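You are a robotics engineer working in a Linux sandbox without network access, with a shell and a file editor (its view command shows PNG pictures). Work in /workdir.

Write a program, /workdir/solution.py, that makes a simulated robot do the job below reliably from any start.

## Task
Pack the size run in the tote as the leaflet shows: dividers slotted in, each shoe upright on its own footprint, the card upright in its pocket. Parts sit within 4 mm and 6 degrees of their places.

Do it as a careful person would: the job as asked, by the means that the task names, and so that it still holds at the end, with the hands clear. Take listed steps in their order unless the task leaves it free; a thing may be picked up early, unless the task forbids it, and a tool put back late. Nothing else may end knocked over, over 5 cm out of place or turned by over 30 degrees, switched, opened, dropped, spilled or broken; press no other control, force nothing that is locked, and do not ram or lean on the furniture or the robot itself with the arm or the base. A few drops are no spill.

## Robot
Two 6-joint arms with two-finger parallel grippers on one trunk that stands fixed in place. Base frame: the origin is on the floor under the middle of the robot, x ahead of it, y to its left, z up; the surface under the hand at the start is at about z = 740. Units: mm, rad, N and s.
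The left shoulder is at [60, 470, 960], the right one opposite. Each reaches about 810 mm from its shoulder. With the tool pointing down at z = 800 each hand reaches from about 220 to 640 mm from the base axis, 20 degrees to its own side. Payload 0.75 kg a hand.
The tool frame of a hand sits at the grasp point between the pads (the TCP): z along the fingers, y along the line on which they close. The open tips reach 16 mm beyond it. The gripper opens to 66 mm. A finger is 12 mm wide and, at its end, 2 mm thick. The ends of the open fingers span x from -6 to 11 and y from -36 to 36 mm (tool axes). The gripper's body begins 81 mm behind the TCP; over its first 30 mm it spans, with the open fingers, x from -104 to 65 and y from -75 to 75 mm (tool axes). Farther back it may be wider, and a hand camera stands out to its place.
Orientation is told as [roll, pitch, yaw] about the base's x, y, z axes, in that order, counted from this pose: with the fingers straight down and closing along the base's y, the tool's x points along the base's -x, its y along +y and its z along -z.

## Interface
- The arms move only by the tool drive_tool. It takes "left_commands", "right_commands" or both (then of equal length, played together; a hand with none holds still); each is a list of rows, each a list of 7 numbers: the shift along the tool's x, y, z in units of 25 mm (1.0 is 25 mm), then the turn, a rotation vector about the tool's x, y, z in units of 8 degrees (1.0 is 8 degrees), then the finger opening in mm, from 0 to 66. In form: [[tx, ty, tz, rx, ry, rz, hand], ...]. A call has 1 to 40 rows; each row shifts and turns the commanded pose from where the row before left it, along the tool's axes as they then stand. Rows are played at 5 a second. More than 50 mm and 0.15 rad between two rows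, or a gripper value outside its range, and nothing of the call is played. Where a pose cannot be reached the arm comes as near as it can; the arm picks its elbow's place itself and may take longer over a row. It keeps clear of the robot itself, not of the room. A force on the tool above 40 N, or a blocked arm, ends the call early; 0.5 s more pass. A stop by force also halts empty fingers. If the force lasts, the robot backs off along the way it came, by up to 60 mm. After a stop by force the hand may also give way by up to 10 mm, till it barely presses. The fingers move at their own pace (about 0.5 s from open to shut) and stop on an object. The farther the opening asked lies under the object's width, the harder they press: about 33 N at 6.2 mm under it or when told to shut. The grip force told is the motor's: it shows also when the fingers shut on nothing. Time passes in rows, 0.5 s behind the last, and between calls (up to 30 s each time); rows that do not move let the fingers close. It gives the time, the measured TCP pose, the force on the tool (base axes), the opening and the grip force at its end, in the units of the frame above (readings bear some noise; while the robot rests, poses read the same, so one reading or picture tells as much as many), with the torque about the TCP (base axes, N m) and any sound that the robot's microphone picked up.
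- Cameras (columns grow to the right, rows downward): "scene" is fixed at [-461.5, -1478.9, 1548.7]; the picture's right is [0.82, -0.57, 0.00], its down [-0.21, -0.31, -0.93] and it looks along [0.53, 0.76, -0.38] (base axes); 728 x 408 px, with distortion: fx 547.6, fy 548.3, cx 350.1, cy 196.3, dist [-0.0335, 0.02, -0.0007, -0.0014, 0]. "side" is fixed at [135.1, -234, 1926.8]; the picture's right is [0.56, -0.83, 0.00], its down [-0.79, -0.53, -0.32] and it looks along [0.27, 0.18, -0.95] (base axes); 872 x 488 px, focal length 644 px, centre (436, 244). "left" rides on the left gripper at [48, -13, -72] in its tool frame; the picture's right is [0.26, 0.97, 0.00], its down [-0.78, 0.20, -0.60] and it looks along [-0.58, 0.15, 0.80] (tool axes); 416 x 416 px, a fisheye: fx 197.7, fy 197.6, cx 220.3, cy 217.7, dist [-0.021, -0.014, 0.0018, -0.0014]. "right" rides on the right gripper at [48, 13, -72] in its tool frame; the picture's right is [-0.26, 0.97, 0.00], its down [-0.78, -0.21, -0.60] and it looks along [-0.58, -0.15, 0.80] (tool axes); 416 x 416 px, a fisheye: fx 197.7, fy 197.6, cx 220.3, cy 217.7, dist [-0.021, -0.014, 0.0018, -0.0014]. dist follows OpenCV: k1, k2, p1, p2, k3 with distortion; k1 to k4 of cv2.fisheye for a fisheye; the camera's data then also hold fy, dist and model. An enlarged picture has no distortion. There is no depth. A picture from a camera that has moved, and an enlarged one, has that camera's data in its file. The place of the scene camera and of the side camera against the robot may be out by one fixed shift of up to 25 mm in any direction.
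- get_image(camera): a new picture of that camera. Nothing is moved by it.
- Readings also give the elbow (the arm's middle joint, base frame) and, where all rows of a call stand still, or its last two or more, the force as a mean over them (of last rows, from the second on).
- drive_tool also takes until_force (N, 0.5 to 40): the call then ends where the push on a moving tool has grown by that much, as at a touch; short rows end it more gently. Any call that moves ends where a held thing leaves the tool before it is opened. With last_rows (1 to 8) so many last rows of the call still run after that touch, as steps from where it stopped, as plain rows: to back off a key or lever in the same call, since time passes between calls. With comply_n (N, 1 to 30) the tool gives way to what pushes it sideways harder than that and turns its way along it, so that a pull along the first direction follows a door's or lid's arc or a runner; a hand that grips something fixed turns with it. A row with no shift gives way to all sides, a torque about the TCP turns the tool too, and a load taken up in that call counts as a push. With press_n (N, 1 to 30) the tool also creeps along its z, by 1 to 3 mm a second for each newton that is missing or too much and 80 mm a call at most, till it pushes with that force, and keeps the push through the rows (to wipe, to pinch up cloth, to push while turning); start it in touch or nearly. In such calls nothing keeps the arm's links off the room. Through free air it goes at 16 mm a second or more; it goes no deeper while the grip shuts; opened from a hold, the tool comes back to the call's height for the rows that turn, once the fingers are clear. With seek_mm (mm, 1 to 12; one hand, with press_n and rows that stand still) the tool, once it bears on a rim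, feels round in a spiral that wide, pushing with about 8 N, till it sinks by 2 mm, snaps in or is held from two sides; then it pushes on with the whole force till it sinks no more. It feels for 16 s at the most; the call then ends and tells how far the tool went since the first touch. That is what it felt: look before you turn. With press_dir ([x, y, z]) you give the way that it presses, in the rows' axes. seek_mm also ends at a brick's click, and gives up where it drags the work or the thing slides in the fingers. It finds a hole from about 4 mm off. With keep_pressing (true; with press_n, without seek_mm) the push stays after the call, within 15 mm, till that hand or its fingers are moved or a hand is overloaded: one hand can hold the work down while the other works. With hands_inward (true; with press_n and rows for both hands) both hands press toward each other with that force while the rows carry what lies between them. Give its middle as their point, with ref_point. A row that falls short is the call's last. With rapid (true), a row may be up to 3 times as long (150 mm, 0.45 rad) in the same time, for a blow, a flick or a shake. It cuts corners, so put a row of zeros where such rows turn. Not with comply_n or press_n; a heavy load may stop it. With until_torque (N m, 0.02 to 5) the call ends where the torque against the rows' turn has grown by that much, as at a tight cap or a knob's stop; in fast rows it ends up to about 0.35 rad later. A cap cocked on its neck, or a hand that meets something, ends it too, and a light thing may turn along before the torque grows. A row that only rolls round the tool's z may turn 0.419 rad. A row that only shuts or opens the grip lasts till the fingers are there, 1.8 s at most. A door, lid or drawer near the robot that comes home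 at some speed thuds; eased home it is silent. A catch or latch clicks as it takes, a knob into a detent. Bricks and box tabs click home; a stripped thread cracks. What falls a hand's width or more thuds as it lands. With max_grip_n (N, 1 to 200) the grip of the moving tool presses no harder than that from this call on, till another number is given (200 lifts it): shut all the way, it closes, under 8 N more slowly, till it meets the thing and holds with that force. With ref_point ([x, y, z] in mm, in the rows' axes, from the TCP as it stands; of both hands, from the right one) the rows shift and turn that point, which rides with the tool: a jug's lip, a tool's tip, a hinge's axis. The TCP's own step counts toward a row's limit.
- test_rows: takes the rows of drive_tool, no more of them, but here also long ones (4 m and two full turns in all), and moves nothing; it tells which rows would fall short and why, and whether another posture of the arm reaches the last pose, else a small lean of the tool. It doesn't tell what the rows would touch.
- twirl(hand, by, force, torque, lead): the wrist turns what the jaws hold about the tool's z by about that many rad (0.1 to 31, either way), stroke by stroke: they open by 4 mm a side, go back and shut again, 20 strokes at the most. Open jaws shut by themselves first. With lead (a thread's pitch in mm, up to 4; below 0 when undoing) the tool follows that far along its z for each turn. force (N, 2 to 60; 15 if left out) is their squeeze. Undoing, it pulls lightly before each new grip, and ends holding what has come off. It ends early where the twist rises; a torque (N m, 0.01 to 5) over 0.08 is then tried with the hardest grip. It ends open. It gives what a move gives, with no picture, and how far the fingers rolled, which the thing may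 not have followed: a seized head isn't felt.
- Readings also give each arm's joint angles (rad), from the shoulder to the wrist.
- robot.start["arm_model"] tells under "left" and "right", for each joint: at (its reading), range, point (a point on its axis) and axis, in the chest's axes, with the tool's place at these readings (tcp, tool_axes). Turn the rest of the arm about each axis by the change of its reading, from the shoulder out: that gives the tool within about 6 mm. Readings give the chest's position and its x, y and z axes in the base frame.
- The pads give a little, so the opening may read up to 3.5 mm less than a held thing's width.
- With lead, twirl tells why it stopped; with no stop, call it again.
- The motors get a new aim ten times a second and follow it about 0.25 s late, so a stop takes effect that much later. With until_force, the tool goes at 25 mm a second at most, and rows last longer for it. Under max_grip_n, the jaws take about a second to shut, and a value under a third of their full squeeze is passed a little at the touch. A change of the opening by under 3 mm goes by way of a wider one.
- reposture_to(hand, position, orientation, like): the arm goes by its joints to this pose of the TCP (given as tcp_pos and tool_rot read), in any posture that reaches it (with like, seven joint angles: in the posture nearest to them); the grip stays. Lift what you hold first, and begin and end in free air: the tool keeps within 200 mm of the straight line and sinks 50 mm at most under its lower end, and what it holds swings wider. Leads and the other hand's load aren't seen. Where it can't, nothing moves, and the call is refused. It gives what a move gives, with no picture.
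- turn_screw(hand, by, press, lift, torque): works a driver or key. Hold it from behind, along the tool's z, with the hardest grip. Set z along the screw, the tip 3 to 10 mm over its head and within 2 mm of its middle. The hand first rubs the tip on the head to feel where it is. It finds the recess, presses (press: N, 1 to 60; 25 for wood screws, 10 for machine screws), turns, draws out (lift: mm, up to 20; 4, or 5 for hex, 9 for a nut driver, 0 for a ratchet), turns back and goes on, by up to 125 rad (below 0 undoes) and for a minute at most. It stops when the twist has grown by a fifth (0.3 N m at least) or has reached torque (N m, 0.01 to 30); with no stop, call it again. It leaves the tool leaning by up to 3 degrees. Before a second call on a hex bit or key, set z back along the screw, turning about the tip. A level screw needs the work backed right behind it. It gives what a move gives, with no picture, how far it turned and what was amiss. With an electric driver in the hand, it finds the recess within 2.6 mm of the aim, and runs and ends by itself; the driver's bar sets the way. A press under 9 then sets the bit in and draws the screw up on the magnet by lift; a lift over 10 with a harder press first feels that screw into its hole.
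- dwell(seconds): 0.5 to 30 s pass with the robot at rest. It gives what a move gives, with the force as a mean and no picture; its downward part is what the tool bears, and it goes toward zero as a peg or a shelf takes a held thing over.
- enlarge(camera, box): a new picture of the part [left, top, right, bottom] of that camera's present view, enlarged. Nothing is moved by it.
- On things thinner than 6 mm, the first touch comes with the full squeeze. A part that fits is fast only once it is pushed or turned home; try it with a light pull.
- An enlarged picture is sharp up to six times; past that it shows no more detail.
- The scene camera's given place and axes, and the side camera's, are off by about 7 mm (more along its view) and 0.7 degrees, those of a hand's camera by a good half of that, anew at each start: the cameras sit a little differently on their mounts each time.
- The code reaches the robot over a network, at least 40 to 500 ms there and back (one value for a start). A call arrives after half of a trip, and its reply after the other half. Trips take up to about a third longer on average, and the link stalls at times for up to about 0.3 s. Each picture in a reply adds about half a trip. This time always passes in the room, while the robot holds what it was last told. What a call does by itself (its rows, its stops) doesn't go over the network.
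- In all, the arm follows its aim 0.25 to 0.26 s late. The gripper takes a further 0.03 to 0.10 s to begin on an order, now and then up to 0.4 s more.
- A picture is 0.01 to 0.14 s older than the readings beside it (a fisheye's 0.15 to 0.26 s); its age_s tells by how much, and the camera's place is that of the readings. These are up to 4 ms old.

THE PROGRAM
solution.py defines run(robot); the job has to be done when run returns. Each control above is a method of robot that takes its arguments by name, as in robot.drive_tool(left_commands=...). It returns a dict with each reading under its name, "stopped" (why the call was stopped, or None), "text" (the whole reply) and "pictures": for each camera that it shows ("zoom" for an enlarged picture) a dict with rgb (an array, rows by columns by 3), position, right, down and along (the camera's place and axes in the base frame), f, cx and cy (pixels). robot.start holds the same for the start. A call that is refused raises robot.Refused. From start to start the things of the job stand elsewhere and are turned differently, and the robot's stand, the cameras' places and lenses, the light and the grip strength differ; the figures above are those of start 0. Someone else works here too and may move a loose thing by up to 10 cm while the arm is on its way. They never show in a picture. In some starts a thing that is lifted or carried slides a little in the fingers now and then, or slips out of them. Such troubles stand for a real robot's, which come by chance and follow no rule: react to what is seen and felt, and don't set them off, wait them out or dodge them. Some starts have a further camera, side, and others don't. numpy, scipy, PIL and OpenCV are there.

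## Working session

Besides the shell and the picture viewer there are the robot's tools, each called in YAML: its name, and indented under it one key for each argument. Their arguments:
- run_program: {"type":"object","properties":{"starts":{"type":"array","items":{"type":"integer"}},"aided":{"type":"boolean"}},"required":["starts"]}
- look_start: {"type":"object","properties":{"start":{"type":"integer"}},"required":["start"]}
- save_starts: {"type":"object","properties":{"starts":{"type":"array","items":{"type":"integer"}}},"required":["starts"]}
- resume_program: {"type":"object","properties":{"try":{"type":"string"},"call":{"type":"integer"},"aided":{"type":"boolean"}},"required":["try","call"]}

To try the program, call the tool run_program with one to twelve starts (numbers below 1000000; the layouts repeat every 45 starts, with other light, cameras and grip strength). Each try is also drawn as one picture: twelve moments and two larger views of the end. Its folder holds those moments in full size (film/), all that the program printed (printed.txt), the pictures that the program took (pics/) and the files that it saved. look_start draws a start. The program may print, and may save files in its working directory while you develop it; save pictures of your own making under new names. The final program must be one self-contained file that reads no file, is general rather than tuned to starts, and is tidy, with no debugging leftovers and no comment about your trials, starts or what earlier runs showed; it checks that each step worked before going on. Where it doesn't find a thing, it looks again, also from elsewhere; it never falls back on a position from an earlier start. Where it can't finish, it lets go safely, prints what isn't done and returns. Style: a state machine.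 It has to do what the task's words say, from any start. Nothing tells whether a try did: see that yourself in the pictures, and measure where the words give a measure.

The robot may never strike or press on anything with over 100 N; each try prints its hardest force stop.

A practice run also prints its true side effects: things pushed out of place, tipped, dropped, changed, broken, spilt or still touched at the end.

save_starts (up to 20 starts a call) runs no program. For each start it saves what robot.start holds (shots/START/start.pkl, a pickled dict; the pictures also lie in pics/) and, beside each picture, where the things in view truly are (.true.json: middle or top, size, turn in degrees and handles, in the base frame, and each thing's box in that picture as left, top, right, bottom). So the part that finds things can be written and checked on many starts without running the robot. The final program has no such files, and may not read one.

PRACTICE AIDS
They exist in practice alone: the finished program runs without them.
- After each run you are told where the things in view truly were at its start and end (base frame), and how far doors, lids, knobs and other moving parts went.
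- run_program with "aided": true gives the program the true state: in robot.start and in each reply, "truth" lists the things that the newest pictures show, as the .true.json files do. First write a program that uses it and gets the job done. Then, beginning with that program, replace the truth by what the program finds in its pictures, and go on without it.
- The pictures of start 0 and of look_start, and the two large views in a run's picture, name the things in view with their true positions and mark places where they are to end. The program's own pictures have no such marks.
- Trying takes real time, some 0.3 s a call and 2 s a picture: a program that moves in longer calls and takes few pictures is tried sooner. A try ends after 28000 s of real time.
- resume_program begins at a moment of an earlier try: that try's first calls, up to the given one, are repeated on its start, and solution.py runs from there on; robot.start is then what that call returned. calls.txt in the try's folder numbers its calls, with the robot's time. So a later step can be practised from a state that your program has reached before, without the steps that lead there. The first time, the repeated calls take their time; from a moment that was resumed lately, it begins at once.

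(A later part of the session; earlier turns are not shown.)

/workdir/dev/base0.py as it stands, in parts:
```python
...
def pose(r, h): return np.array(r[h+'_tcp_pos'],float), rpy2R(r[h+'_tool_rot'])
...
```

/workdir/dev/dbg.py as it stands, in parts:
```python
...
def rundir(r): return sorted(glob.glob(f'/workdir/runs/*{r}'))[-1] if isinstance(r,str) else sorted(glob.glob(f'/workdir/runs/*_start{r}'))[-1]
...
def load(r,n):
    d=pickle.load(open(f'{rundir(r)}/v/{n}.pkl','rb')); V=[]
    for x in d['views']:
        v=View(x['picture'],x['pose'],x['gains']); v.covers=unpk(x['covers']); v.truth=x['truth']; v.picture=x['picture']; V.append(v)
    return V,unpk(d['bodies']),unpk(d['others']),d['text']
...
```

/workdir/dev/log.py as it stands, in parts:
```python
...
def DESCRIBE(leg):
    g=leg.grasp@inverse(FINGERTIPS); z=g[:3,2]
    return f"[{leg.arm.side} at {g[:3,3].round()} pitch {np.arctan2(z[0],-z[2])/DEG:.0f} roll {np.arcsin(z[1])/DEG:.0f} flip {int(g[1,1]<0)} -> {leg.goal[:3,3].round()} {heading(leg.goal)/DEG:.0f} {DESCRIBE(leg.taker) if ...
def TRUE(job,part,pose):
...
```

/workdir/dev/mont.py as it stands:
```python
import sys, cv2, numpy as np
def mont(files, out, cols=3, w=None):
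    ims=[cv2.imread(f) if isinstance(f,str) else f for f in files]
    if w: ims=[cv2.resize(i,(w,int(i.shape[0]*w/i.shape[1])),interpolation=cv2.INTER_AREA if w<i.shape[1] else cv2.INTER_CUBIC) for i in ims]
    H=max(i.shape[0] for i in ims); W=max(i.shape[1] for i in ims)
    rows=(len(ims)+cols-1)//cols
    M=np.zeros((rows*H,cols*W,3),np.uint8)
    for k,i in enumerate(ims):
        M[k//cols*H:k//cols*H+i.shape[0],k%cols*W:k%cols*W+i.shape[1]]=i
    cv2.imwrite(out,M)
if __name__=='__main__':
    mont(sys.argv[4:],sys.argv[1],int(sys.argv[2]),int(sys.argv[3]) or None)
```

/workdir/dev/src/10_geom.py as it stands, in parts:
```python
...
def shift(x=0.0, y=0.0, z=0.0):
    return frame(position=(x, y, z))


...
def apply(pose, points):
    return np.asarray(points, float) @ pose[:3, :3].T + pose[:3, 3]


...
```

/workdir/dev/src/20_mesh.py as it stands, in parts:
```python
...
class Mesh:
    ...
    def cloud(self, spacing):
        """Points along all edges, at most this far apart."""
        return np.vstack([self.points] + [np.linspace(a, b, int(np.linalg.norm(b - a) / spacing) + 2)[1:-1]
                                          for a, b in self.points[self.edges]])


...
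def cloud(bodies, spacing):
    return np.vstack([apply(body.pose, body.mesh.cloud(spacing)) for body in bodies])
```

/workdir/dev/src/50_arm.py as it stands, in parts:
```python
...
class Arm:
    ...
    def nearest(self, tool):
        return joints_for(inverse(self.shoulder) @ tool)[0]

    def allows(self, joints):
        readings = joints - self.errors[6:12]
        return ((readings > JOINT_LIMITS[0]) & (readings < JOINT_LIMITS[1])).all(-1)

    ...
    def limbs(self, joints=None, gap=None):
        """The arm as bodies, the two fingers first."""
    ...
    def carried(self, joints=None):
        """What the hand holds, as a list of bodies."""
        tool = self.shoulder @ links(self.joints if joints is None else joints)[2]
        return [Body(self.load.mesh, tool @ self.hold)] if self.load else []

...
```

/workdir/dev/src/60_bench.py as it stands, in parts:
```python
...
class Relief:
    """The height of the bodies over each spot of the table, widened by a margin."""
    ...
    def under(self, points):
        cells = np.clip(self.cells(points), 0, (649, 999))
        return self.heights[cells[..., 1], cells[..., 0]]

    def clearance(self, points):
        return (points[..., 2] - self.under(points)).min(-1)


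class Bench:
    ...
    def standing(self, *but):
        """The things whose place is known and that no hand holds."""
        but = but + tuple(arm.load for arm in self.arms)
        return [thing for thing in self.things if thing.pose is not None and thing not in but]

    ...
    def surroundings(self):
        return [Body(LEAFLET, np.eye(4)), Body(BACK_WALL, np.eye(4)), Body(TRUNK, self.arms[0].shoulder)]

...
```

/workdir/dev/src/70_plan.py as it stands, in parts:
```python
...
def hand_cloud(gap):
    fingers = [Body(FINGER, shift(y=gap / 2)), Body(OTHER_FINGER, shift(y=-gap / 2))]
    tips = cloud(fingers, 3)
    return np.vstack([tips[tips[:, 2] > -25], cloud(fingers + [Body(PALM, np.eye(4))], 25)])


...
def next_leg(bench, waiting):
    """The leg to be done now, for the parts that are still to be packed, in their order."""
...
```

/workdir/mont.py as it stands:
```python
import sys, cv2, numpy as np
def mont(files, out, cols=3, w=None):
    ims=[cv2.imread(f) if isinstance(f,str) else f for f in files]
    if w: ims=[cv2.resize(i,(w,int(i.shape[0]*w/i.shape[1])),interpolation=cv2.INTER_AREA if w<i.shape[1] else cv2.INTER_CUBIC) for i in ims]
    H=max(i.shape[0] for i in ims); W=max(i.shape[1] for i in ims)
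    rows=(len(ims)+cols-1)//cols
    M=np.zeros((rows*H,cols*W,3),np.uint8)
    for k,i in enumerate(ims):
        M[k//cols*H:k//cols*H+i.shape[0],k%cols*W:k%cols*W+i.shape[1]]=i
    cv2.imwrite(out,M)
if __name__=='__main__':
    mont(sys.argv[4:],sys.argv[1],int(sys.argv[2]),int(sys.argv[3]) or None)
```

```bash
cd /workdir/dev && cat >> dbg.py <<'EOF'
import types
def snap(r,call):
    class U(pickle.Unpickler):
        def persistent_load(s,i): return types.SimpleNamespace(Refused=KeyError) if i=='robot' else eval(i)
        def find_class(s,m,n): return KeyError if n=='Refused' else super().find_class(m,n)
    return U(open(f'{rundir(r)}/s/{call}.pkl','rb')).load()[0]
exec('def DESCRIBE'+open('/workdir/dev/log.py').read().split('def DESCRIBE')[1].split('def TRUE')[0])
EOF
cat > t27.py <<'EOF'
from dbg import *
def why(b,arm,j):
    relief=Relief(b.standing()+b.surroundings(),10); p=cloud(arm.limbs(j,OPEN)[:4]+arm.carried(j),15); k=(p[:,2]-relief.under(p)).argmin()
    return j,bool(arm.allows(j)),p[:,2].min().round(),relief.clearance(p).round(),p[k].round()
job=snap('022_start2',677); b=job.bench; leg=next_leg(b,job.waiting); arm=leg.arm; part=leg.part
lift=CRUISE+4-apply(part.pose@leg.grasp,hand_cloud(OPEN))[:,2].min(); g=arm.nearest(shift(z=lift+45)@part.pose@leg.grasp)
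for j in np.linspace(arm.joints,g,5): print(*why(b,arm,j))
print(arm.nearest(part.pose@leg.grasp),arm.errors[6:12])
job=snap('022_start7',645); b=job.bench; leg=next_leg(b,job.waiting); print(DESCRIBE(leg))
EOF
python3 t27.py; awk '$1>=671 && $1<=678' ../runs/022_start2/log.txt | grep -v review | cut -c1-150; grep -B12 -m1 'TROUBLE.*meets' ../runs/022_start11/log.txt | cut -c1-150
```

```text
  cost 4.0
[ 0.41 -0.05  2.04 -0.48  1.   -0.42] True 190.0 190.0 [ -38. -290.  190.]
[ 0.33  0.16  1.77 -0.36  1.15 -0.29] True 188.0 161.0 [  54. -325.  209.]
[ 0.26  0.36  1.5  -0.23  1.3  -0.16] True 177.0 124.0 [  87. -333.  191.]
[ 0.18  0.56  1.23 -0.11  1.44 -0.03] True 160.0 97.0 [ 114. -339.  166.]
[0.1  0.76 0.96 0.02 1.59 0.1 ] True 137.0 -56.0 [ 265. -287.  224.]
[0.1  0.88 1.08 0.02 1.36 0.09] [-0.   -0.01  0.01  0.02  0.04 -0.04]
  ahead left yellow shoe inf inf
  ahead left green shoe 15.3 14.9
  ahead right red shoe 14.5 13.8
[left at [-20.   0.  49.] pitch -20 roll 0 flip 1 -> [ 90. 495.   0.] -90 ]
671 983s survey [v98]
671 983s find 2 [  88. -312.    0.] [(0.96, 0.8), (0.89, 0.76), (0.3, 0.22), (0.37, 0.24), (0.07, 0.07), (0.37, 0.32), (0.12, 0.08), (0.33, 0.3)] 112 
671 983s == tell_feet right green shoe 
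671 983s == plan right green shoe 
671 983s   cost 4.0 
671 983s plan 0 right green shoe [right at [-19.   0.  46.] pitch 10 roll 0 flip 1 -> [85. 40.  4.] -0 ] 
671 983s == pick right green shoe 
671 983s TROUBLE the right arm finds no free way 
671 983s == recover right green shoe 
671 983s == survey right green shoe 
677 995s survey [v100]
677 995s == tell_feet right green shoe 
677 995s == plan right green shoe 
677 995s   cost 4.0 
677 995s plan 0 right green shoe [right at [-19.   0.  46.] pitch 10 roll 0 flip 1 -> [85. 40.  4.] -0 ] 
677 995s == pick right green shoe 
677 995s TROUBLE the right arm finds no free way 
677 995s == recover right green shoe 
677 995s == survey right green shoe 
518 860s     lower 14 stray 1.0 lag 0.2 [0.6 1.8 2.5] 40.4 
519 861s     lower 7 stray 1.0 lag -0.2 [0.1 1.1 3.7] 40.4 
520 862s     lower 0 stray 1.7 lag 5.9 [-5.4 -3.4  9.2] 40.4 
522 864s     settle 3.3 16.7 [-0.8 -1.3 -3.1] 
523 865s     settle 2.2 8.3 [0.3 0.1 2. ] 
524 866s     settle 1.0 10.7 [ 4.5  5.9 -3.7] 
525 868s     lower 5 stray 1.5 lag 0.0 [0.4 1.8 8.8] 40.4 
526 869s     settle 1.9 5.4 [1.4 1.1 8.8] 
527 870s     settle 0.8 5.9 [-5.9 -8.6  8.1] 
528 871s     lower 0 stray 0.3 lag 6.1 [ -7.7 -11.2  13.7] 40.4 
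530 873s     lower 5 stray 0.9 lag 0.9 [-0.4 -1.4  8.4] 40.4 
531 874s     lower 0 stray 1.5 lag 6.3 [-4.5 -5.3 10.4] 40.4 
532 875s TROUBLE the right hand meets something on its way down 
```

```bash
cd /workdir && python3 - <<'EOF'
import pickle,glob
for d in sorted(glob.glob('runs/022*')):
    f=open(d+'/truth.pkl','rb'); S={}
    for i in range(60):
        for t in pickle.load(f)[3]: S.setdefault(t['name'],t)
    o=S['grooved tote']['centre']
    print(d[-3:],[(n,[a-b for a,b in zip(t['centre'],o[:2]+[740])],t['size'],t['yaw']) for n,t in S.items() if 'leaf' in n or 'easel' in n], sorted(n for n in S if not any(k in n for k in('shoe','divider','card','tote'))) if d[-1]=='0' else '')
EOF
```

```text
rt0 [] []
rt1 [] 
t11 [] 
t13 [] 
rt2 [('leaflet', [299.0, -37.0, 133.0], [420.0, 193.0, 265.0], -92.0)] 
rt3 [] 
rt5 [] 
rt7 [] 
```

```bash
cd /workdir && wc -l dev/src/*.py dev/log.py && cat dev/build.sh && cat dev/src/10_geom.py dev/src/20_mesh.py dev/src/30_parts.py
```

```text
   94 dev/src/10_geom.py
   87 dev/src/20_mesh.py
   84 dev/src/30_parts.py
   65 dev/src/35_shoe.py
  332 dev/src/40_vision.py
  272 dev/src/50_arm.py
  236 dev/src/60_bench.py
  216 dev/src/70_plan.py
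  388 dev/src/80_job.py
   74 dev/log.py
 1848 total
#!/bin/bash
# build.sh [extra.py] : development build with logging;  build.sh final : without LOG lines
cd /workdir
if [ "$1" = final ]; then cat dev/src/*.py | grep -v '^ *\(LOG\|SAVE\)(' | sed -e :a -e '/^\n*$/{$d;N;ba' -e '}' > solution.py
else cat dev/src/*.py $1 dev/log.py > solution.py; fi
python3 -m py_compile solution.py && wc -l solution.py
"""Packs the size run: three long dividers, the cross divider, eight shoes, the card.

Everything is measured with the two hand cameras by fitting models of the parts to the
pictures. The tote serves as the calibration target for both arms. Lengths are in mm,
angles in rad, and poses are 4 x 4 matrices in the base frame.
"""
import contextlib
import functools
import itertools

import cv2
import numpy as np
from scipy.interpolate import CubicSpline
from scipy.optimize import least_squares
from scipy.spatial import cKDTree
from scipy.spatial.transform import Rotation

DEG = np.pi / 180


class Trouble(Exception):
    """A step did not work."""


class NoWay(Trouble):
    """An arm finds no free way; nothing has moved."""


# ---------------------------------------------------------------- poses

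def frame(rotation=np.eye(3), position=(0, 0, 0)):
    pose = np.eye(4)
    pose[:3, :3], pose[:3, 3] = rotation, position
    return pose


def shift(x=0.0, y=0.0, z=0.0):
    return frame(position=(x, y, z))


def turn_x(angle):
    c, s = np.cos(angle), np.sin(angle)
    return np.array([[1, 0, 0, 0], [0, c, -s, 0], [0, s, c, 0], [0, 0, 0, 1]])


def turn_y(angle):
    c, s = np.cos(angle), np.sin(angle)
    return np.array([[c, 0, s, 0], [0, 1, 0, 0], [-s, 0, c, 0], [0, 0, 0, 1]])


def turn_z(angle):
    c, s = np.cos(angle), np.sin(angle)
    return np.array([[c, -s, 0, 0], [s, c, 0, 0], [0, 0, 1, 0], [0, 0, 0, 1]])


def inverse(pose):
    return frame(pose[:3, :3].T, -pose[:3, :3].T @ pose[:3, 3])


def from_vector(vector):
    """The pose given by a shift and a rotation vector."""
    return frame(cv2.Rodrigues(np.array(vector[3:6], float))[0], vector[:3])


def to_vector(pose):
    return np.r_[pose[:3, 3], Rotation.from_matrix(pose[:3, :3]).as_rotvec()]


def apply(pose, points):
    return np.asarray(points, float) @ pose[:3, :3].T + pose[:3, 3]


def unit(vectors):
    return vectors / (np.linalg.norm(vectors, axis=-1, keepdims=True) + 1e-12)


def heading(pose):
    return np.arctan2(pose[1, 0], pose[0, 0])


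def lean(pose):
    return np.arccos(np.clip(pose[2, 2], -1, 1))


def level(pose):
    """The pose set flat on the table."""
    return shift(*pose[:2, 3]) @ turn_z(heading(pose))


def spread(mm, degrees):
    """Standard deviations of a pose; either argument is one number or three."""
    return np.r_[np.ones(3) * mm, np.ones(3) * degrees * DEG]


# ---------------------------------------------------------------- meshes

# Materials, the most distinctive first. ANY is the unknown background; VAGUE has no clear borders.
PINK, YELLOW, GREEN, RED, BROWN, BLUE, CARD, BLACK, WHITE, CREAM, BEIGE, ANY, VAGUE = range(13)


class Mesh:
    """Triangles, wound anticlockwise as seen from outside, with a material each."""

    def __init__(self, points, faces, materials):
        self.points, self.faces = np.array(points, float), np.array(faces)
        self.materials = np.broadcast_to(materials, len(self.faces))
        shared = {}
        for index, face in enumerate(self.faces.tolist()):
            for a, b in zip(face, face[1:] + face[:1]):
                shared.setdefault((min(a, b), max(a, b)), []).append(index)
        self.edges = np.array(list(shared))
        self.sides = np.array([(pair[0], pair[-1]) for pair in shared.values()])

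    def __add__(self, other):
        return Mesh(np.vstack([self.points, other.points]),
                    np.vstack([self.faces, other.faces + len(self.points)]),
                    np.r_[self.materials, other.materials])

    def moved(self, matrix):
        faces = self.faces if np.linalg.det(matrix) > 0 else self.faces[:, ::-1]
        return Mesh(apply(matrix, self.points), faces, self.materials)

    @functools.lru_cache(maxsize=None)
    def cloud(self, spacing):
        """Points along all edges, at most this far apart."""
        return np.vstack([self.points] + [np.linspace(a, b, int(np.linalg.norm(b - a) / spacing) + 2)[1:-1]
                                          for a, b in self.points[self.edges]])


def joined(meshes):
    return sum(meshes[1:], meshes[0])


def loft(rings, material):
    """A closed skin over rings that run anticlockwise as seen from beyond the last one.

    material is one for all, or a function of the ring and the place on it.
    """
    rings = np.array(rings, float)
    count, n = rings.shape[:2]
    paint = material if callable(material) else lambda ring, place: material
    faces, materials = [], []
    for i, j in itertools.product(range(count - 1), range(n)):
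        a, b = i * n + j, i * n + (j + 1) % n
        faces += [(a, b, b + n), (a, b + n, a + n)]
        materials += [paint(i, j)] * 2
    for j in range(n):
        k, top = (j + 1) % n, (count - 1) * n
        faces += [(count * n, k, j), (count * n + 1, top + j, top + k)]
        materials += [paint(0, j), paint(count - 1, j)]
    return Mesh(np.vstack([*rings, rings[0].mean(0), rings[-1].mean(0)]), faces, materials)


def stack(layers, material):
    """A solid through rectangles (x0, x1, y0, y1, z), lowest first."""
    return loft([[(x0, y0, z), (x1, y0, z), (x1, y1, z), (x0, y1, z)]
                 for x0, x1, y0, y1, z in layers], material)


def box(x0, x1, y0, y1, z0, z1, material):
    return stack([(x0, x1, y0, y1, z0), (x0, x1, y0, y1, z1)], material)


MIRROR = np.diag([1.0, -1.0, 1.0, 1.0])


class Body:
    """A mesh at a pose."""

    def __init__(self, mesh, pose=None):
        self.mesh, self.pose = mesh, pose

    @property
    def points(self):
        return apply(self.pose, self.mesh.points)


def cloud(bodies, spacing):
    return np.vstack([apply(body.pose, body.mesh.cloud(spacing)) for body in bodies])


# ---------------------------------------------------------------- the parts

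TABLE = 740.0
FLOOR, RIM = 4.0, 72.0                      # heights in the tote
HALF_LENGTH, HALF_WIDTH, WALL = 175.5, 164.5, 4.0
CELL_LENGTH, CELL_WIDTH = 173.0, 81.0
PRINT_SCALE = 0.976                         # the footprints are printed a little closer than the cells
BOARD_HEIGHT, RACK_PITCH, STAND_FLOOR = 60.0, 36.0, 6.0
POCKET_FLOOR, POCKET_TOP = 30.0, 62.5
LEFT_FOOTPRINT = [
    (-65.2, 0.0), (-60.8, -15.9), (-46.0, -22.6), (-29.9, -22.4), (-14.0, -21.6), (1.9, -23.7),
    (17.5, -26.9), (33.6, -28.2), (49.5, -25.4), (61.9, -16.0), (66.1, -0.8), (61.4, 14.3),
    (49.1, 24.5), (33.3, 28.6), (17.1, 28.3), (1.3, 25.9), (-14.6, 23.8), (-30.5, 23.5),
    (-46.5, 22.9), (-60.9, 15.8)]


def cell(index, scale=1.0):
    """The middle of a cell's floor in the tote; 0 to 3 is the near row from the left."""
    return shift(scale * CELL_LENGTH * (index // 4 - 0.5), scale * CELL_WIDTH * (1.5 - index % 4), FLOOR)


def tote_mesh():
    def ring(inset, z):
        radius = max(5 - inset, 1)
        return [(np.sign(np.cos(middle)) * (HALF_LENGTH - inset - radius) + radius * np.cos(middle + turn),
                 np.sign(np.sin(middle)) * (HALF_WIDTH - inset - radius) + radius * np.sin(middle + turn), z)
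                for middle in np.array([45, 135, 225, 315]) * DEG for turn in np.array([-45, 0, 45]) * DEG]

    profile = [(1.5, 0), (0, 2), (0, RIM - 1.4), (1.4, RIM), (WALL - 1.4, RIM), (WALL, RIM - 1.4), (WALL, FLOOR)]
    parts = [loft([ring(*level) for level in profile], BLUE)]
    x, y = HALF_LENGTH - WALL, HALF_WIDTH - WALL
    for about, side in itertools.product((np.eye(4), turn_z(np.pi)), (-5.1, 2.1)):
        parts.append(box(side, side + 3, y - 5, y, FLOOR, 64, BLUE).moved(about))
        parts += [box(x - 5, x, place + side, place + side + 3, FLOOR, 64, BLUE).moved(about)
                  for place in (-CELL_WIDTH, 0, CELL_WIDTH)]
    wall = -HALF_LENGTH
    parts.append(box(wall - 7, wall, -42.5, 42.5, POCKET_FLOOR - 4, POCKET_FLOOR, WHITE))
    parts.append(box(wall - 7, wall - 4, -42.5, 42.5, POCKET_FLOOR, POCKET_FLOOR + 8, WHITE))
    rail = (box(wall - 4, wall, 39, 42.5, POCKET_FLOOR, POCKET_TOP, WHITE)
            + box(wall - 7, wall - 4, 30.5, 42.5, POCKET_FLOOR, POCKET_TOP, WHITE))
    parts += [rail, rail.moved(MIRROR)]
    edge = CubicSpline(np.arange(21), LEFT_FOOTPRINT + LEFT_FOOTPRINT[:1], bc_type="periodic")(np.arange(60) / 3)
    for index in range(8):
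        mark = loft([np.c_[edge, np.full(len(edge), z)] for z in (-0.1, 0.02)], index // 2)
        parts.append(mark.moved(shift(y=-0.4) @ cell(index, PRINT_SCALE) @ (MIRROR if index % 2 else np.eye(4))))
    return joined(parts)


def long_divider_mesh():
    half = stack([(2, 170.5, -1.5, 1.5, 29), (2, 170.5, -1.5, 1.5, 53), (6, 170.5, -1.5, 1.5, 60)], BROWN)
    return joined([box(-170.5, 170.5, -1.5, 1.5, 0, 29.01, BROWN), half, half.moved(turn_z(np.pi))])


def cross_divider_mesh():
    parts = [box(-159.5, 159.5, -1.5, 1.5, 30.99, 60, WHITE)]
    for x0, x1, funnel in ((2, CELL_WIDTH - 2, 4), (CELL_WIDTH + 2, 159.5, 1)):
        tooth = stack([(x0 + 4, x1 - funnel, -1.5, 1.5, 0), (x0, x1, -1.5, 1.5, 7), (x0, x1, -1.5, 1.5, 31)], WHITE)
        parts += [tooth, tooth.moved(turn_z(np.pi))]
    return joined(parts)


def rack_mesh():
    parts = [box(-100, 100, -76, 76, 0, STAND_FLOOR, BROWN)]
    for x, index in itertools.product((-60, 60), range(-2, 3)):
        y0, y1 = np.clip(index * RACK_PITCH + np.array([-15.5, 15.5]), -76, 76)
        parts.append(box(x - 10, x + 10, y0, y1, STAND_FLOOR, 24, BROWN))
    return joined(parts)


TOTE, LONG_DIVIDER, CROSS_DIVIDER, RACK = tote_mesh(), long_divider_mesh(), cross_divider_mesh(), rack_mesh()
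SIZE_CARD = box(-37.5, 37.5, -0.75, 0.75, 0, BOARD_HEIGHT, CARD)
CARD_STAND = joined([box(-30, 30, -20, 20, 0, STAND_FLOOR, BROWN), box(-30, 30, 2, 20, 0, 22, BROWN),
                     box(-30, 30, -20, -2, 0, 22, BROWN)])

# The hand in the tool's axes; a finger's y is counted from half the opening.
FINGER = stack([(-20, 20, 7.5, 28, -76), (-25, 27, 7.2, 28, -56), (-26, 28, 6.2, 27.5, -46),
                (-20.7, 18.5, 4.7, 23.5, -32), (-2, 8.5, 0, 1.5, 16)], BLACK)
OTHER_FINGER = FINGER.moved(MIRROR)
PALM = joined([box(-19, 20, -78, 78, -96, -72, BLACK), box(-40, 20, -30, 30, -225, -96, BLACK),
               box(20, 69, -28, 28, -125, -67, BLACK), box(-116, -36, -28, 28, -138, -93, BLACK)])
FOREARM_MESH = box(-28, 28, -32, 32, -25, 320, BLACK)
UPPER_ARM_MESH = box(-25, 70, -45, 45, 0, 325, BLACK)
```

```bash
cd /workdir && cat dev/src/35_shoe.py dev/src/40_vision.py
```

```text
# The largest left shoe, toe along x, about the middle of its bounding box. Each ring runs from heel
# to toe as (x, half width, z); the rings go from the tread up to the collar and down to the insole.
SHOE_RINGS = np.array([
    [(-69.0, 0.0, 3.5), (-63.9, 18.3, 3.1), (-45.7, 26.2, 2.8), (-21.5, 25.3, 2.3),
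     (10.0, 28.5, 2.5), (41.0, 32.9, 2.7), (70.4, 23.9, 5.6), (80.0, 0.0, 7.2)],
    [(-70.4, 0.0, 9.7), (-65.4, 19.0, 7.8), (-46.6, 27.0, 8.6), (-22.1, 26.2, 8.2),
     (10.3, 29.4, 6.8), (41.2, 33.5, 6.0), (71.7, 24.1, 8.9), (82.1, 0.0, 10.9)],
    [(-68.1, 0.0, 21.6), (-63.0, 17.4, 20.0), (-45.6, 24.7, 18.8), (-22.1, 24.0, 17.4),
     (10.2, 27.1, 14.9), (41.1, 30.7, 12.9), (69.9, 22.0, 15.8), (80.2, 0.0, 19.5)],
    [(-68.0, 0.0, 37.2), (-62.3, 17.5, 35.0), (-45.1, 24.4, 30.1), (-21.9, 24.0, 21.4),
     (10.2, 27.7, 27.6), (40.0, 29.9, 27.3), (66.6, 19.6, 27.9), (74.8, 0.0, 27.9)],
    [(-68.0, 0.0, 48.7), (-62.6, 16.2, 48.3), (-45.6, 24.2, 42.0), (-21.7, 24.5, 38.3),
     (7.2, 26.4, 45.1), (33.2, 26.9, 40.5), (52.3, 15.1, 38.6), (57.3, 0.0, 39.3)],
    [(-67.6, 0.0, 56.1), (-61.8, 16.1, 55.0), (-45.5, 24.5, 47.7), (-22.7, 24.1, 47.4),
     (0.6, 24.1, 55.8), (16.5, 18.4, 54.0), (27.3, 9.7, 51.2), (30.7, 0.0, 52.4)],
    [(-66.7, 0.0, 61.8), (-60.5, 16.2, 60.6), (-44.6, 23.3, 51.8), (-23.2, 23.8, 54.1),
     (-9.7, 20.1, 63.5), (0.3, 13.5, 65.9), (4.1, 7.4, 67.6), (5.4, 0.0, 67.8)],
    [(-66.3, 0.0, 65.3), (-59.9, 16.2, 63.5), (-44.3, 23.1, 55.9), (-22.4, 23.7, 58.2),
     (-8.4, 19.0, 66.6), (-1.5, 12.2, 70.3), (0.1, 7.0, 71.5), (1.7, 0.0, 71.9)],
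    [(-63.9, 0.0, 67.7), (-57.8, 14.6, 65.7), (-42.0, 21.0, 57.8), (-23.5, 20.4, 61.1),
     (-9.7, 17.3, 69.3), (-5.5, 11.8, 73.8), (-3.9, 7.0, 75.7), (-3.2, 0.0, 76.3)],
    [(-59.2, 0.0, 64.8), (-54.2, 12.6, 63.4), (-41.9, 16.6, 55.6), (-22.7, 17.0, 58.8),
     (-13.1, 14.1, 67.1), (-8.3, 11.4, 72.0), (-6.7, 5.6, 72.7), (-6.3, 0.0, 72.6)],
    [(-62.0, 0.0, 16.0), (-56.5, 13.0, 16.0), (-44.1, 18.4, 16.0), (-19.9, 18.4, 15.0),
     (-0.1, 22.2, 14.0), (9.9, 19.9, 13.9), (14.9, 10.0, 14.0), (16.0, 0.0, 14.0)]])
# How far the rings' middle line lies to the left: at the sole, and at the collar.
SHOE_SWEEP = np.array([(-0.6, -0.1, 0.0, 0.7, 0.9, -0.1, -1.3, -2.5),
                       (0.0, -0.1, -0.2, -0.2, -0.3, -0.3, 0.3, -0.6)])
STRAP = np.array([
    [(1.4, -29.2, 35.4), (14.1, -28.4, 34.5)], [(0.3, -29.4, 51.9), (14.6, -28.7, 48.9)],
    [(2.2, -24.0, 63.8), (16.4, -22.8, 59.0)], [(3.5, -11.4, 71.2), (17.5, -10.8, 66.1)],
    [(3.8, 0.6, 73.0), (18.2, 0.5, 67.8)], [(4.0, 12.6, 70.9), (17.9, 11.8, 65.3)],
    [(2.2, 24.5, 62.5), (16.2, 23.0, 57.9)], [(1.1, 30.4, 50.8), (14.7, 29.4, 48.4)],
    [(1.8, 31.1, 35.3), (14.0, 30.7, 34.6)]])
HEEL_LOOP = np.array([
    (-68.2, 42.5), (-67.5, 53.2), (-79.5, 63.2), (-80.5, 69.6), (-76.1, 74.9), (-69.7, 73.9), (-66.0, 65.7)])
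SHOE_SCALES = (0.832, 0.888, 0.944, 1.0)


def shoe_mesh(colour):
    trim = colour if colour in (PINK, GREEN) else BLACK
    collar = CREAM if colour == YELLOW else WHITE

    def paint(ring, place):
        place = min(place, 27 - place)
        if ring < 2:
            return WHITE
        if 6 <= ring <= 8 and place < 8:
            return collar
        if ring == 10 or (ring == 2 and place < 6):
            return trim
        return VAGUE if ring == 9 else colour

    middle = np.linspace(*SHOE_SWEEP, 5)[[0, 0, 0, 0, 1, 3, 4, 4, 4, 4, 4], :, None] * (0, 1, 0)
    around = np.hstack([middle + SHOE_RINGS * (1, -1, 1), (middle + SHOE_RINGS)[:, -2::-1]])
    body = loft(CubicSpline(np.arange(15), around, axis=1, bc_type="periodic")(np.arange(28) / 2), paint)
    lining = (STRAP - (0, 0, 35)) * (1, 0.92, 0.93) + (0, 0, 35)
    return (body + loft(np.hstack([STRAP, lining[:, ::-1]]), colour)
            + loft([np.insert(HEEL_LOOP, 1, y, axis=1) for y in (-4.3, 4.3)], colour))


SHOES = [shoe_mesh(colour).moved(np.diag([scale, scale * side, scale, 1]))
         for colour, scale in enumerate(SHOE_SCALES) for side in (1, -1)]


# ---------------------------------------------------------------- pictures

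# Per material: its tint, and how much each part of the tint varies.
TINTS, TINT_SPREADS = np.hsplit(np.float32([
    [0.52, 0.22, 1.00, 0.16, 0.10, 0.12],
    [0.19, -1.15, 1.00, 0.10, 0.28, 0.12],
    [-0.65, -0.30, 0.96, 0.22, 0.12, 0.12],
    [1.10, -0.08, 1.00, 0.22, 0.12, 0.12],
    [0.35, -0.44, 0.90, 0.08, 0.11, 0.12],
    [-0.08, 0.14, 0.92, 0.05, 0.06, 0.09],
    [0.14, 0.07, 1.05, 0.05, 0.05, 0.07],
    [0.00, 0.00, 0.68, 0.12, 0.12, 0.08],
    [0.03, -0.03, 1.04, 0.045, 0.055, 0.09],
    [0.05, -0.19, 1.07, 0.03, 0.04, 0.06],
    [0.12, -0.17, 0.98, 0.06, 0.07, 0.10]]), 2)
ON_TABLE = spread((10, 10, 1.5), (0.7, 0.7, 6))     # how far a standing thing may be from where it is expected


def tint(rgb):
    """log(R/G), log(B/G) and, with a small weight, the log of the brightness."""
    logs = np.log(np.maximum(rgb, 0) + 6)
    return np.stack([logs[..., 0] - logs[..., 1], logs[..., 2] - logs[..., 1], 0.2 * logs.max(-1)], -1)


def grey_balance(rgb):
    """Channel gains that make the palest parts of a picture neutral."""
    pixels = cv2.GaussianBlur(rgb.astype(np.float32), (0, 0), 1.5).reshape(-1, 3)
    pixels = pixels[pixels.max(1) < 250]
    pale = np.median(pixels[pixels.min(1) >= np.percentile(pixels.min(1), 92)], 0) + 1
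    return pale[1] / pale * np.float32([1.02, 1, 0.98])


class View:
    """A picture, its lens and the pose of its camera."""

    def __init__(self, picture, pose, gains):
        self.pose, self.gains = pose, gains
        self.f = picture["f"]
        self.focal = np.array([self.f, picture.get("fy", self.f)])
        self.centre = np.array([picture["cx"], picture["cy"]]) - 0.5
        self.fisheye = picture["dist"] if picture.get("model") == "fisheye" else None
        self.rgb = picture["rgb"].astype(np.float32) * np.float32(gains)
        self.size = np.array(self.rgb.shape[1::-1])
        self.covers = []

    def shares(self):
        """Per pixel, how likely each material is, in a frame of zeros."""
        tints = tint(cv2.GaussianBlur(self.rgb, (0, 0), 0.7))
        distance = (((tints[:, :, None] - TINTS) / TINT_SPREADS) ** 2).sum(-1)
        odds = (1 + distance / 12) ** -7.5 / TINT_SPREADS.prod(1) ** 0.5
        return np.pad(odds / odds.sum(-1, keepdims=True), ((1, 1), (1, 1), (0, 0)))

    def pixels(self, rays):
        """Where rays, given in the camera's axes, meet the picture."""
        if self.fisheye is None:
            scale = 1 / np.maximum(rays[..., 2], 1e-6)
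        else:
            across = np.hypot(rays[..., 0], rays[..., 1]) + 1e-9
            angle = np.minimum(np.arctan2(across, rays[..., 2]), 1.3)
            scale = angle * np.polyval(np.r_[self.fisheye[::-1], 1].astype(angle.dtype), angle ** 2) / across
        return rays[..., :2] * scale[..., None] * self.focal + self.centre

    def shows(self, rays):
        pixels = self.pixels(rays)
        inside = ((pixels > 1) & (pixels < self.size - 2)).all(-1)
        return inside & (unit(rays)[..., 2] > np.cos(61 * DEG))

    def share(self, rays, materials):
        """How surely the picture has these materials along these rays."""
        pixels = np.clip(np.rint(self.pixels(rays)) + 1, 0, self.size + 1).astype(int)
        return self.shares[pixels[..., 1], pixels[..., 0], materials]

    def colours(self, rays):
        pixels = np.clip(self.pixels(rays), -1, 9999).astype(np.float32)
        return cv2.remap(self.rgb, pixels[..., 0], pixels[..., 1], cv2.INTER_CUBIC)

    def local(self, body):
        return apply(inverse(self.pose) @ body.pose, body.mesh.points)

    def cast(self, rays, bodies):
        """Per unit ray: the distance, the material and the index of the first body met."""
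        depth = np.full(len(rays), np.inf)
        material, owner = np.full(len(rays), ANY), np.full(len(rays), -1)
        for index, body in enumerate(bodies):
            points = self.local(body)
            middle = unit(unit(points).mean(0))
            width = (unit(points) @ middle).min()
            near = np.flatnonzero(rays @ middle >= (width if width > 0 else -1))
            a, b, c = points[body.mesh.faces.T]
            normals = np.cross(b - a, c - a)
            height = (normals * a).sum(1)
            front = np.flatnonzero(height < -1e-9)
            if not len(near) or not len(front):
                continue
            inside = np.ones((len(near), len(front)), bool)
            for p, q in ((a, b), (b, c), (c, a)):
                inside &= rays[near] @ np.cross(p[front], q[front]).T <= 0
            ray, face = np.nonzero(inside)
            ray, face = near[ray], front[face]
            far = height[face] / (rays[ray] * normals[face]).sum(1)
            order = np.argsort(-far)
            order = order[far[order] < depth[ray[order]]]
            ray = ray[order]
            depth[ray], material[ray], owner[ray] = far[order], body.mesh.materials[face[order]], index
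        return depth, material, owner

    def outline(self, body, others):
        """Points on the visible borders between the body's materials and what lies beside them.

        Returns the points and the directions across the border, in the camera's axes, and the
        materials behind and ahead of it; the one behind is the more distinctive.
        """
        mesh, points = body.mesh, self.local(body)
        a, b, c = points[mesh.faces.T]
        front = (np.cross(b - a, c - a) * a).sum(1) < 0
        one, two = mesh.sides.T
        painted = front[one] & (mesh.materials[one] != mesh.materials[two])
        start, end = points[mesh.edges[(front[one] != front[two]) | painted].T]
        counts = np.ceil(np.linalg.norm(unit(start) - unit(end), axis=1) * self.f / 4).astype(int)
        edge = np.repeat(np.arange(len(counts)), counts)
        part = ((np.arange(len(edge)) - (np.cumsum(counts) - counts)[edge] + 0.5) / counts[edge])[:, None]
        start, end = start[edge], end[edge]
        first = (1 - part) / np.linalg.norm(start, axis=1, keepdims=True)
        second = part / np.linalg.norm(end, axis=1, keepdims=True)
        points, across = (first * start + second * end) / (first + second), unit(np.cross(start, end))
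        keep = self.shows(points)
        points, across = points[keep], across[keep]

        probes = unit(points)[:, None] + across[:, None] * np.array([-2.5, -0.3, 0.3, 2.5])[:, None] / self.f
        bodies = [body] + [other for other in others if other is not body]
        depth, material, owner = (x.reshape(-1, 4) for x in self.cast(unit(probes.reshape(-1, 3)), bodies))
        distance = np.linalg.norm(points, axis=1)
        keep = (material[:, 0] == material[:, 1]) & (material[:, 2] == material[:, 3])
        keep &= (material[:, 1] != material[:, 2]) & (owner[:, 1:3] == 0).any(1)
        keep &= depth[:, 1:3].max(1) > distance - 1
        keep &= ((owner[:, 1:3] == 0) | (depth[:, 1:3] > distance[:, None] - 1)).all(1)
        keep &= self.shows(probes).all(1) & (material.min(1) < BEIGE) & (material.max(1) < VAGUE)
        covered = self.cast(unit(probes[:, ::3].reshape(-1, 3)), self.covers)[0].reshape(-1, 2).min(1)
        keep &= covered > distance
        flip = np.where(material[:, 1] < material[:, 2], 1, -1)[:, None]
        return points[keep], (across * flip)[keep], material[keep, 1:3].min(1), material[keep, 1:3].max(1)

    def find_borders(self, points, across, behind, ahead, reach):
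        """How far along across, in pixels, one material gives way to the other, and whether it does."""
        steps = np.arange(-reach - 2.75, reach + 3, 0.5)
        tints = tint(self.colours(unit(points)[:, None] + across[:, None] * steps[:, None] / self.f))
        total = np.pad(np.cumsum(tints, 1), ((0, 0), (1, 0), (0, 0)))
        before, after = (total[:, 6:-6] - total[:, :-12]) / 6, (total[:, 12:] - total[:, 6:-6]) / 6
        base = TINTS[np.minimum(ahead, BEIGE)][:, None]
        contrast = np.linalg.norm(TINTS[behind][:, None] - base, axis=-1)
        direction = unit(TINTS[behind][:, None] - base)
        along = ((before - base) * direction).sum(-1)
        astray = np.linalg.norm(before - base - along[..., None] * direction, axis=-1)
        drop = ((before - after) * direction).sum(-1) / contrast * np.clip(along / contrast / 0.4, 0, 1)
        drop /= 1 + (astray / (0.13 + 0.2 * np.abs(along))) ** 4
        places = steps[5:-6] + 0.25
        best = (np.tanh(drop) * (1 - 0.3 * (places / reach) ** 2)).argmax(1)
        offset, found = places[best], drop[np.arange(len(best)), best] > 0.22

        steps = np.arange(-4, 4.1, 0.5)
        rays = unit(points)[:, None] + across[:, None] * (offset[:, None] + steps)[..., None] / self.f
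        colours = self.colours(rays)
        before, after = colours[:, 2:5].mean(1), colours[:, 12:15].mean(1)
        by_hue = (behind == BROWN)[:, None]             # a board's lit edge is brighter than both its sides
        change = unit(np.where(by_hue, unit(after) - unit(before), after - before))
        slope = np.maximum(((colours[:, 2:] - colours[:, :-2]) * change[:, None]).sum(-1), 1e-3)
        centre = np.zeros(len(best))
        for width in (1.6, 1.2, 1.2):
            weight = slope ** 2 * np.exp(-0.5 * ((steps[1:-1] - centre[:, None]) / width) ** 2)
            centre = weight @ steps[1:-1] / weight.sum(1)
        return offset + centre, found & self.shows(rays).all(1)

    def floor_balance(self, tote):
        """The channel gains that give the tote's floor its proper tint beside the footprints."""
        points, across, behind, ahead = self.outline(tote, [])
        found = self.find_borders(points, across, behind, ahead, 3)[1] & (behind <= RED)
        seen = np.median(tint(self.colours((unit(points) + across * 4 / self.f)[None]))[0, found], 0)
        red, blue, _ = np.exp(1.06 * (TINTS[BLUE] - seen))
        return self.gains * np.array([red, 1, blue])


class Fit:
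    """Moves a rigid group of bodies till their borders lie on those in the views.

    The pose is that of the first body. sigma tells how well it is known beforehand, along the
    axes of pivot; reaches are the search widths in pixels of a hand camera, pass by pass.
    """

    def __init__(self, views, group, others, sigma, reaches=(8, 4, 2, 1.5), pivot=None):
        self.pivot = group[0].pose if pivot is None else pivot
        self.vector, self.prior = np.zeros(6), np.diag(1 / sigma ** 2)
        others = [other for other in others if not any(other is body for body in group)]
        for reach in reaches:
            copies = [Body(body.mesh, self.motion @ body.pose) for body in group]
            self.expected = 0
            marks = [self.measure(view, body, copies + others, reach) for view in views for body in copies]
            self.solve(*(np.concatenate(column) for column in zip(*marks)))
        self.pose = self.motion @ group[0].pose
        self.quality = self.matched / max(self.expected, 1)
        self.sigma = np.sqrt(np.diag(np.linalg.inv(self.information + self.prior)))

    @property
    def motion(self):
        return self.pivot @ from_vector(self.vector) @ inverse(self.pivot)

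    def measure(self, view, body, scene, reach):
        """Border points in the pivot's frame, each with the plane on which it was seen."""
        points, across, behind, ahead = view.outline(body, scene)
        self.expected += len(points)
        reach = np.ceil(reach * max(1.0, view.f / 200))
        if len(points):
            offset, found = view.find_borders(points, across, behind, ahead, reach)
            points, across = points[found], (across - unit(points) * offset[:, None] / view.f)[found]
        normals = across @ view.pose[:3, :3].T * view.f / np.linalg.norm(points, axis=1, keepdims=True)
        points = apply(inverse(self.motion @ self.pivot) @ view.pose, points)
        return (points, normals, normals @ view.pose[:3, 3], np.full(len(points), reach),
                np.full(len(points), max(1.0, view.f / 200) ** 0.5))

    def solve(self, points, normals, heights, reach, noise):
        crowding = 1 + len(points) / 60
        for softness in (1.0, 0.5, 0.35, 0.25, 0.25, 0.25):
            pose = self.pivot @ from_vector(self.vector)
            miss = (apply(pose, points) * normals).sum(1) - heights
            slope = np.c_[normals @ self.pivot[:3, :3], np.cross(points, normals @ pose[:3, :3])]
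            weight = 1 / (1 + (miss / (softness * reach)) ** 2) ** 2 / (0.3 * noise) ** 2 / crowding
            self.information = slope.T @ (slope * weight[:, None])
            pull = slope.T @ (miss * weight) + self.prior @ self.vector
            self.vector = self.vector - np.linalg.solve(self.information + self.prior, pull)
        self.matched = int((np.abs(miss) < 1.2 * noise).sum())
        self.closeness = np.exp(-0.5 * (miss / (0.5 * noise)) ** 2).sum() / max(self.expected, 1)


def refine(views, group, others, sigma, pivot=None):
    """The best Fit, searching more and more widely till the group fits well."""
    fits = []
    for reaches in ((2.5, 1.5, 1.2), (5, 3, 1.5, 1.2), (10, 7, 4, 2, 1.2)):
        fits.append(Fit(views, group, others, sigma, reaches, pivot))
        if fits[-1].quality > 0.85:
            break
    return max(fits, key=lambda fit: fit.closeness)


def likeness(view, group, others, offsets):
    """How well the colours in the view suit the group when it is shifted by each of the offsets."""
    corners = np.vstack([view.local(body) for body in group])
    middle = unit(unit(corners).mean(0))
    axes = np.linalg.svd(unit(corners) - np.outer(unit(corners) @ middle, middle), full_matrices=False)[2][:2]
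    angles = np.arctan2(corners @ axes.T, (corners @ middle)[:, None])
    margin = 0.12 * np.ptp(angles, axis=0).max()
    spans = np.tan(np.clip(np.linspace(angles.min(0) - margin, angles.max(0) + margin, 22), -1.3, 1.3))
    rays = unit(middle + np.array(list(itertools.product(*spans.T))) @ axes)
    depth, material, owner = view.cast(rays, group + others)
    own = (owner >= 0) & (owner < len(group)) & (material < ANY)
    if not own.any():
        return np.zeros(len(offsets))
    main = material[own].min()
    keep = own | ((material != main) & (material != VAGUE))
    points = (rays * np.where(own, depth, np.median(depth[own]))[:, None])[keep]
    points = (points + (offsets @ view.pose[:3, :3])[:, None]).astype(np.float32)
    shares = view.share(points, np.where(own, material, main)[keep])
    return shares @ np.where(own, 1, -1)[keep] / own.sum()


def moved(group, pose):
    """Copies of the bodies, moved together so that the first has this pose."""
    return [Body(body.mesh, pose @ inverse(group[0].pose) @ body.pose) for body in group]


def move(group, pose):
    for body, copy in zip(group, moved(group, pose)):
        body.pose = copy.pose


def search(views, group, others, poses, width, count, steps, apart=0.0):
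    """Slides the group about each of the poses, by up to width; returns the likeliest poses, this angle apart."""
    line = np.linspace(-width, width, steps)
    offsets = np.array(list(itertools.product(line, line, [0])))
    results = []
    for pose in poses:
        scores = sum(likeness(view, moved(group, pose), others, offsets) for view in views)
        results.append((scores.max(), shift(*offsets[scores.argmax()]) @ pose))
    best = []
    for _, pose in sorted(results, key=lambda result: -result[0]):
        if len(best) < count and all(np.linalg.norm(to_vector(inverse(pose) @ other)[3:]) > apart for other in best):
            best.append(pose)
    return best


def unexplained(views, material, known, blur):
    """Spots over the table where the material shows though no known body accounts for it, best first."""
    grid = np.stack(np.meshgrid(np.arange(-320, 330, 8.0), np.arange(-760, 730, 8.0), 30.0), -1)[:, :, 0]
    total, count = np.zeros(grid.shape[:2]), np.zeros(grid.shape[:2])
    for view in views:
        rays = unit(apply(inverse(view.pose), grid))
        open_to_view = view.shows(rays)
        open_to_view[open_to_view] = view.cast(rays[open_to_view], view.covers)[2] < 0
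        shown = open_to_view & (view.share(rays, material) > 0.5)
        shown[shown] = view.cast(rays[shown], known)[1] != material
        weight = open_to_view * (rays @ view.pose[2, :3]) ** 4
        total, count = total + shown * weight, count + weight
    score = cv2.GaussianBlur(total / (count + 0.1), (0, 0), blur / 8)
    peaks = (score == cv2.dilate(score, np.ones((9, 9)))) & (score > 0.12)
    return grid[peaks][np.argsort(-score[peaks])] * (1, 1, 0)


def best_views(views, spot, count):
    """The views that show most of the space over this spot, and most steeply."""
    def worth(view):
        rays = unit(apply(inverse(view.pose), spot + list(itertools.product((-60, 0, 60), (-60, 0, 60), [30]))))
        return (view.shows(rays) & (view.cast(rays, view.covers)[2] < 0)) @ (rays @ view.pose[2, :3]) ** 2
    return sorted(filter(worth, views), key=worth, reverse=True)[:count]


def find(views, group, known, material, attitudes):
    """Searches the table for the group, with its first body in one of these attitudes. Returns a Fit or None."""
    size = np.ptp(np.vstack([body.points for body in group]), axis=0).max()
    for spot in unexplained(views, material, known, size / 9)[:4]:
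        near = best_views(views, spot, 2)
        poses = [shift(*spot) @ turn_z(yaw * DEG) @ attitude for yaw in range(0, 360, 15) for attitude in attitudes]
        fits = []
        for pose in search(near, group, known, poses, 49, 4, 15, 40 * DEG):
            turned = [shift(*pose[:3, 3]) @ turn_z(yaw * DEG) @ frame(pose[:3, :3]) for yaw in (-10, -5, 0, 5, 10)]
            start = moved(group, search(near, group, known, turned, 12, 1, 7)[0])
            fits += [Fit([view], start, known, ON_TABLE, (6, 4, 2.5, 1.5), shift(*pose[:3, 3])) for view in near]
        fit = max(fits, key=lambda fit: fit.closeness * fit.matched / (fit.matched + 25))
        LOG('find', material, spot, [(round(f.quality, 2), round(float(f.closeness), 2)) for f in fits], fit.matched, fit.pose[:3, 3], round(heading(fit.pose) / DEG, 1), views=near, bodies=moved(group, fit.pose), others=known)
        if fit.quality > 0.45 and fit.matched > 15:
            return fit
    return None
```

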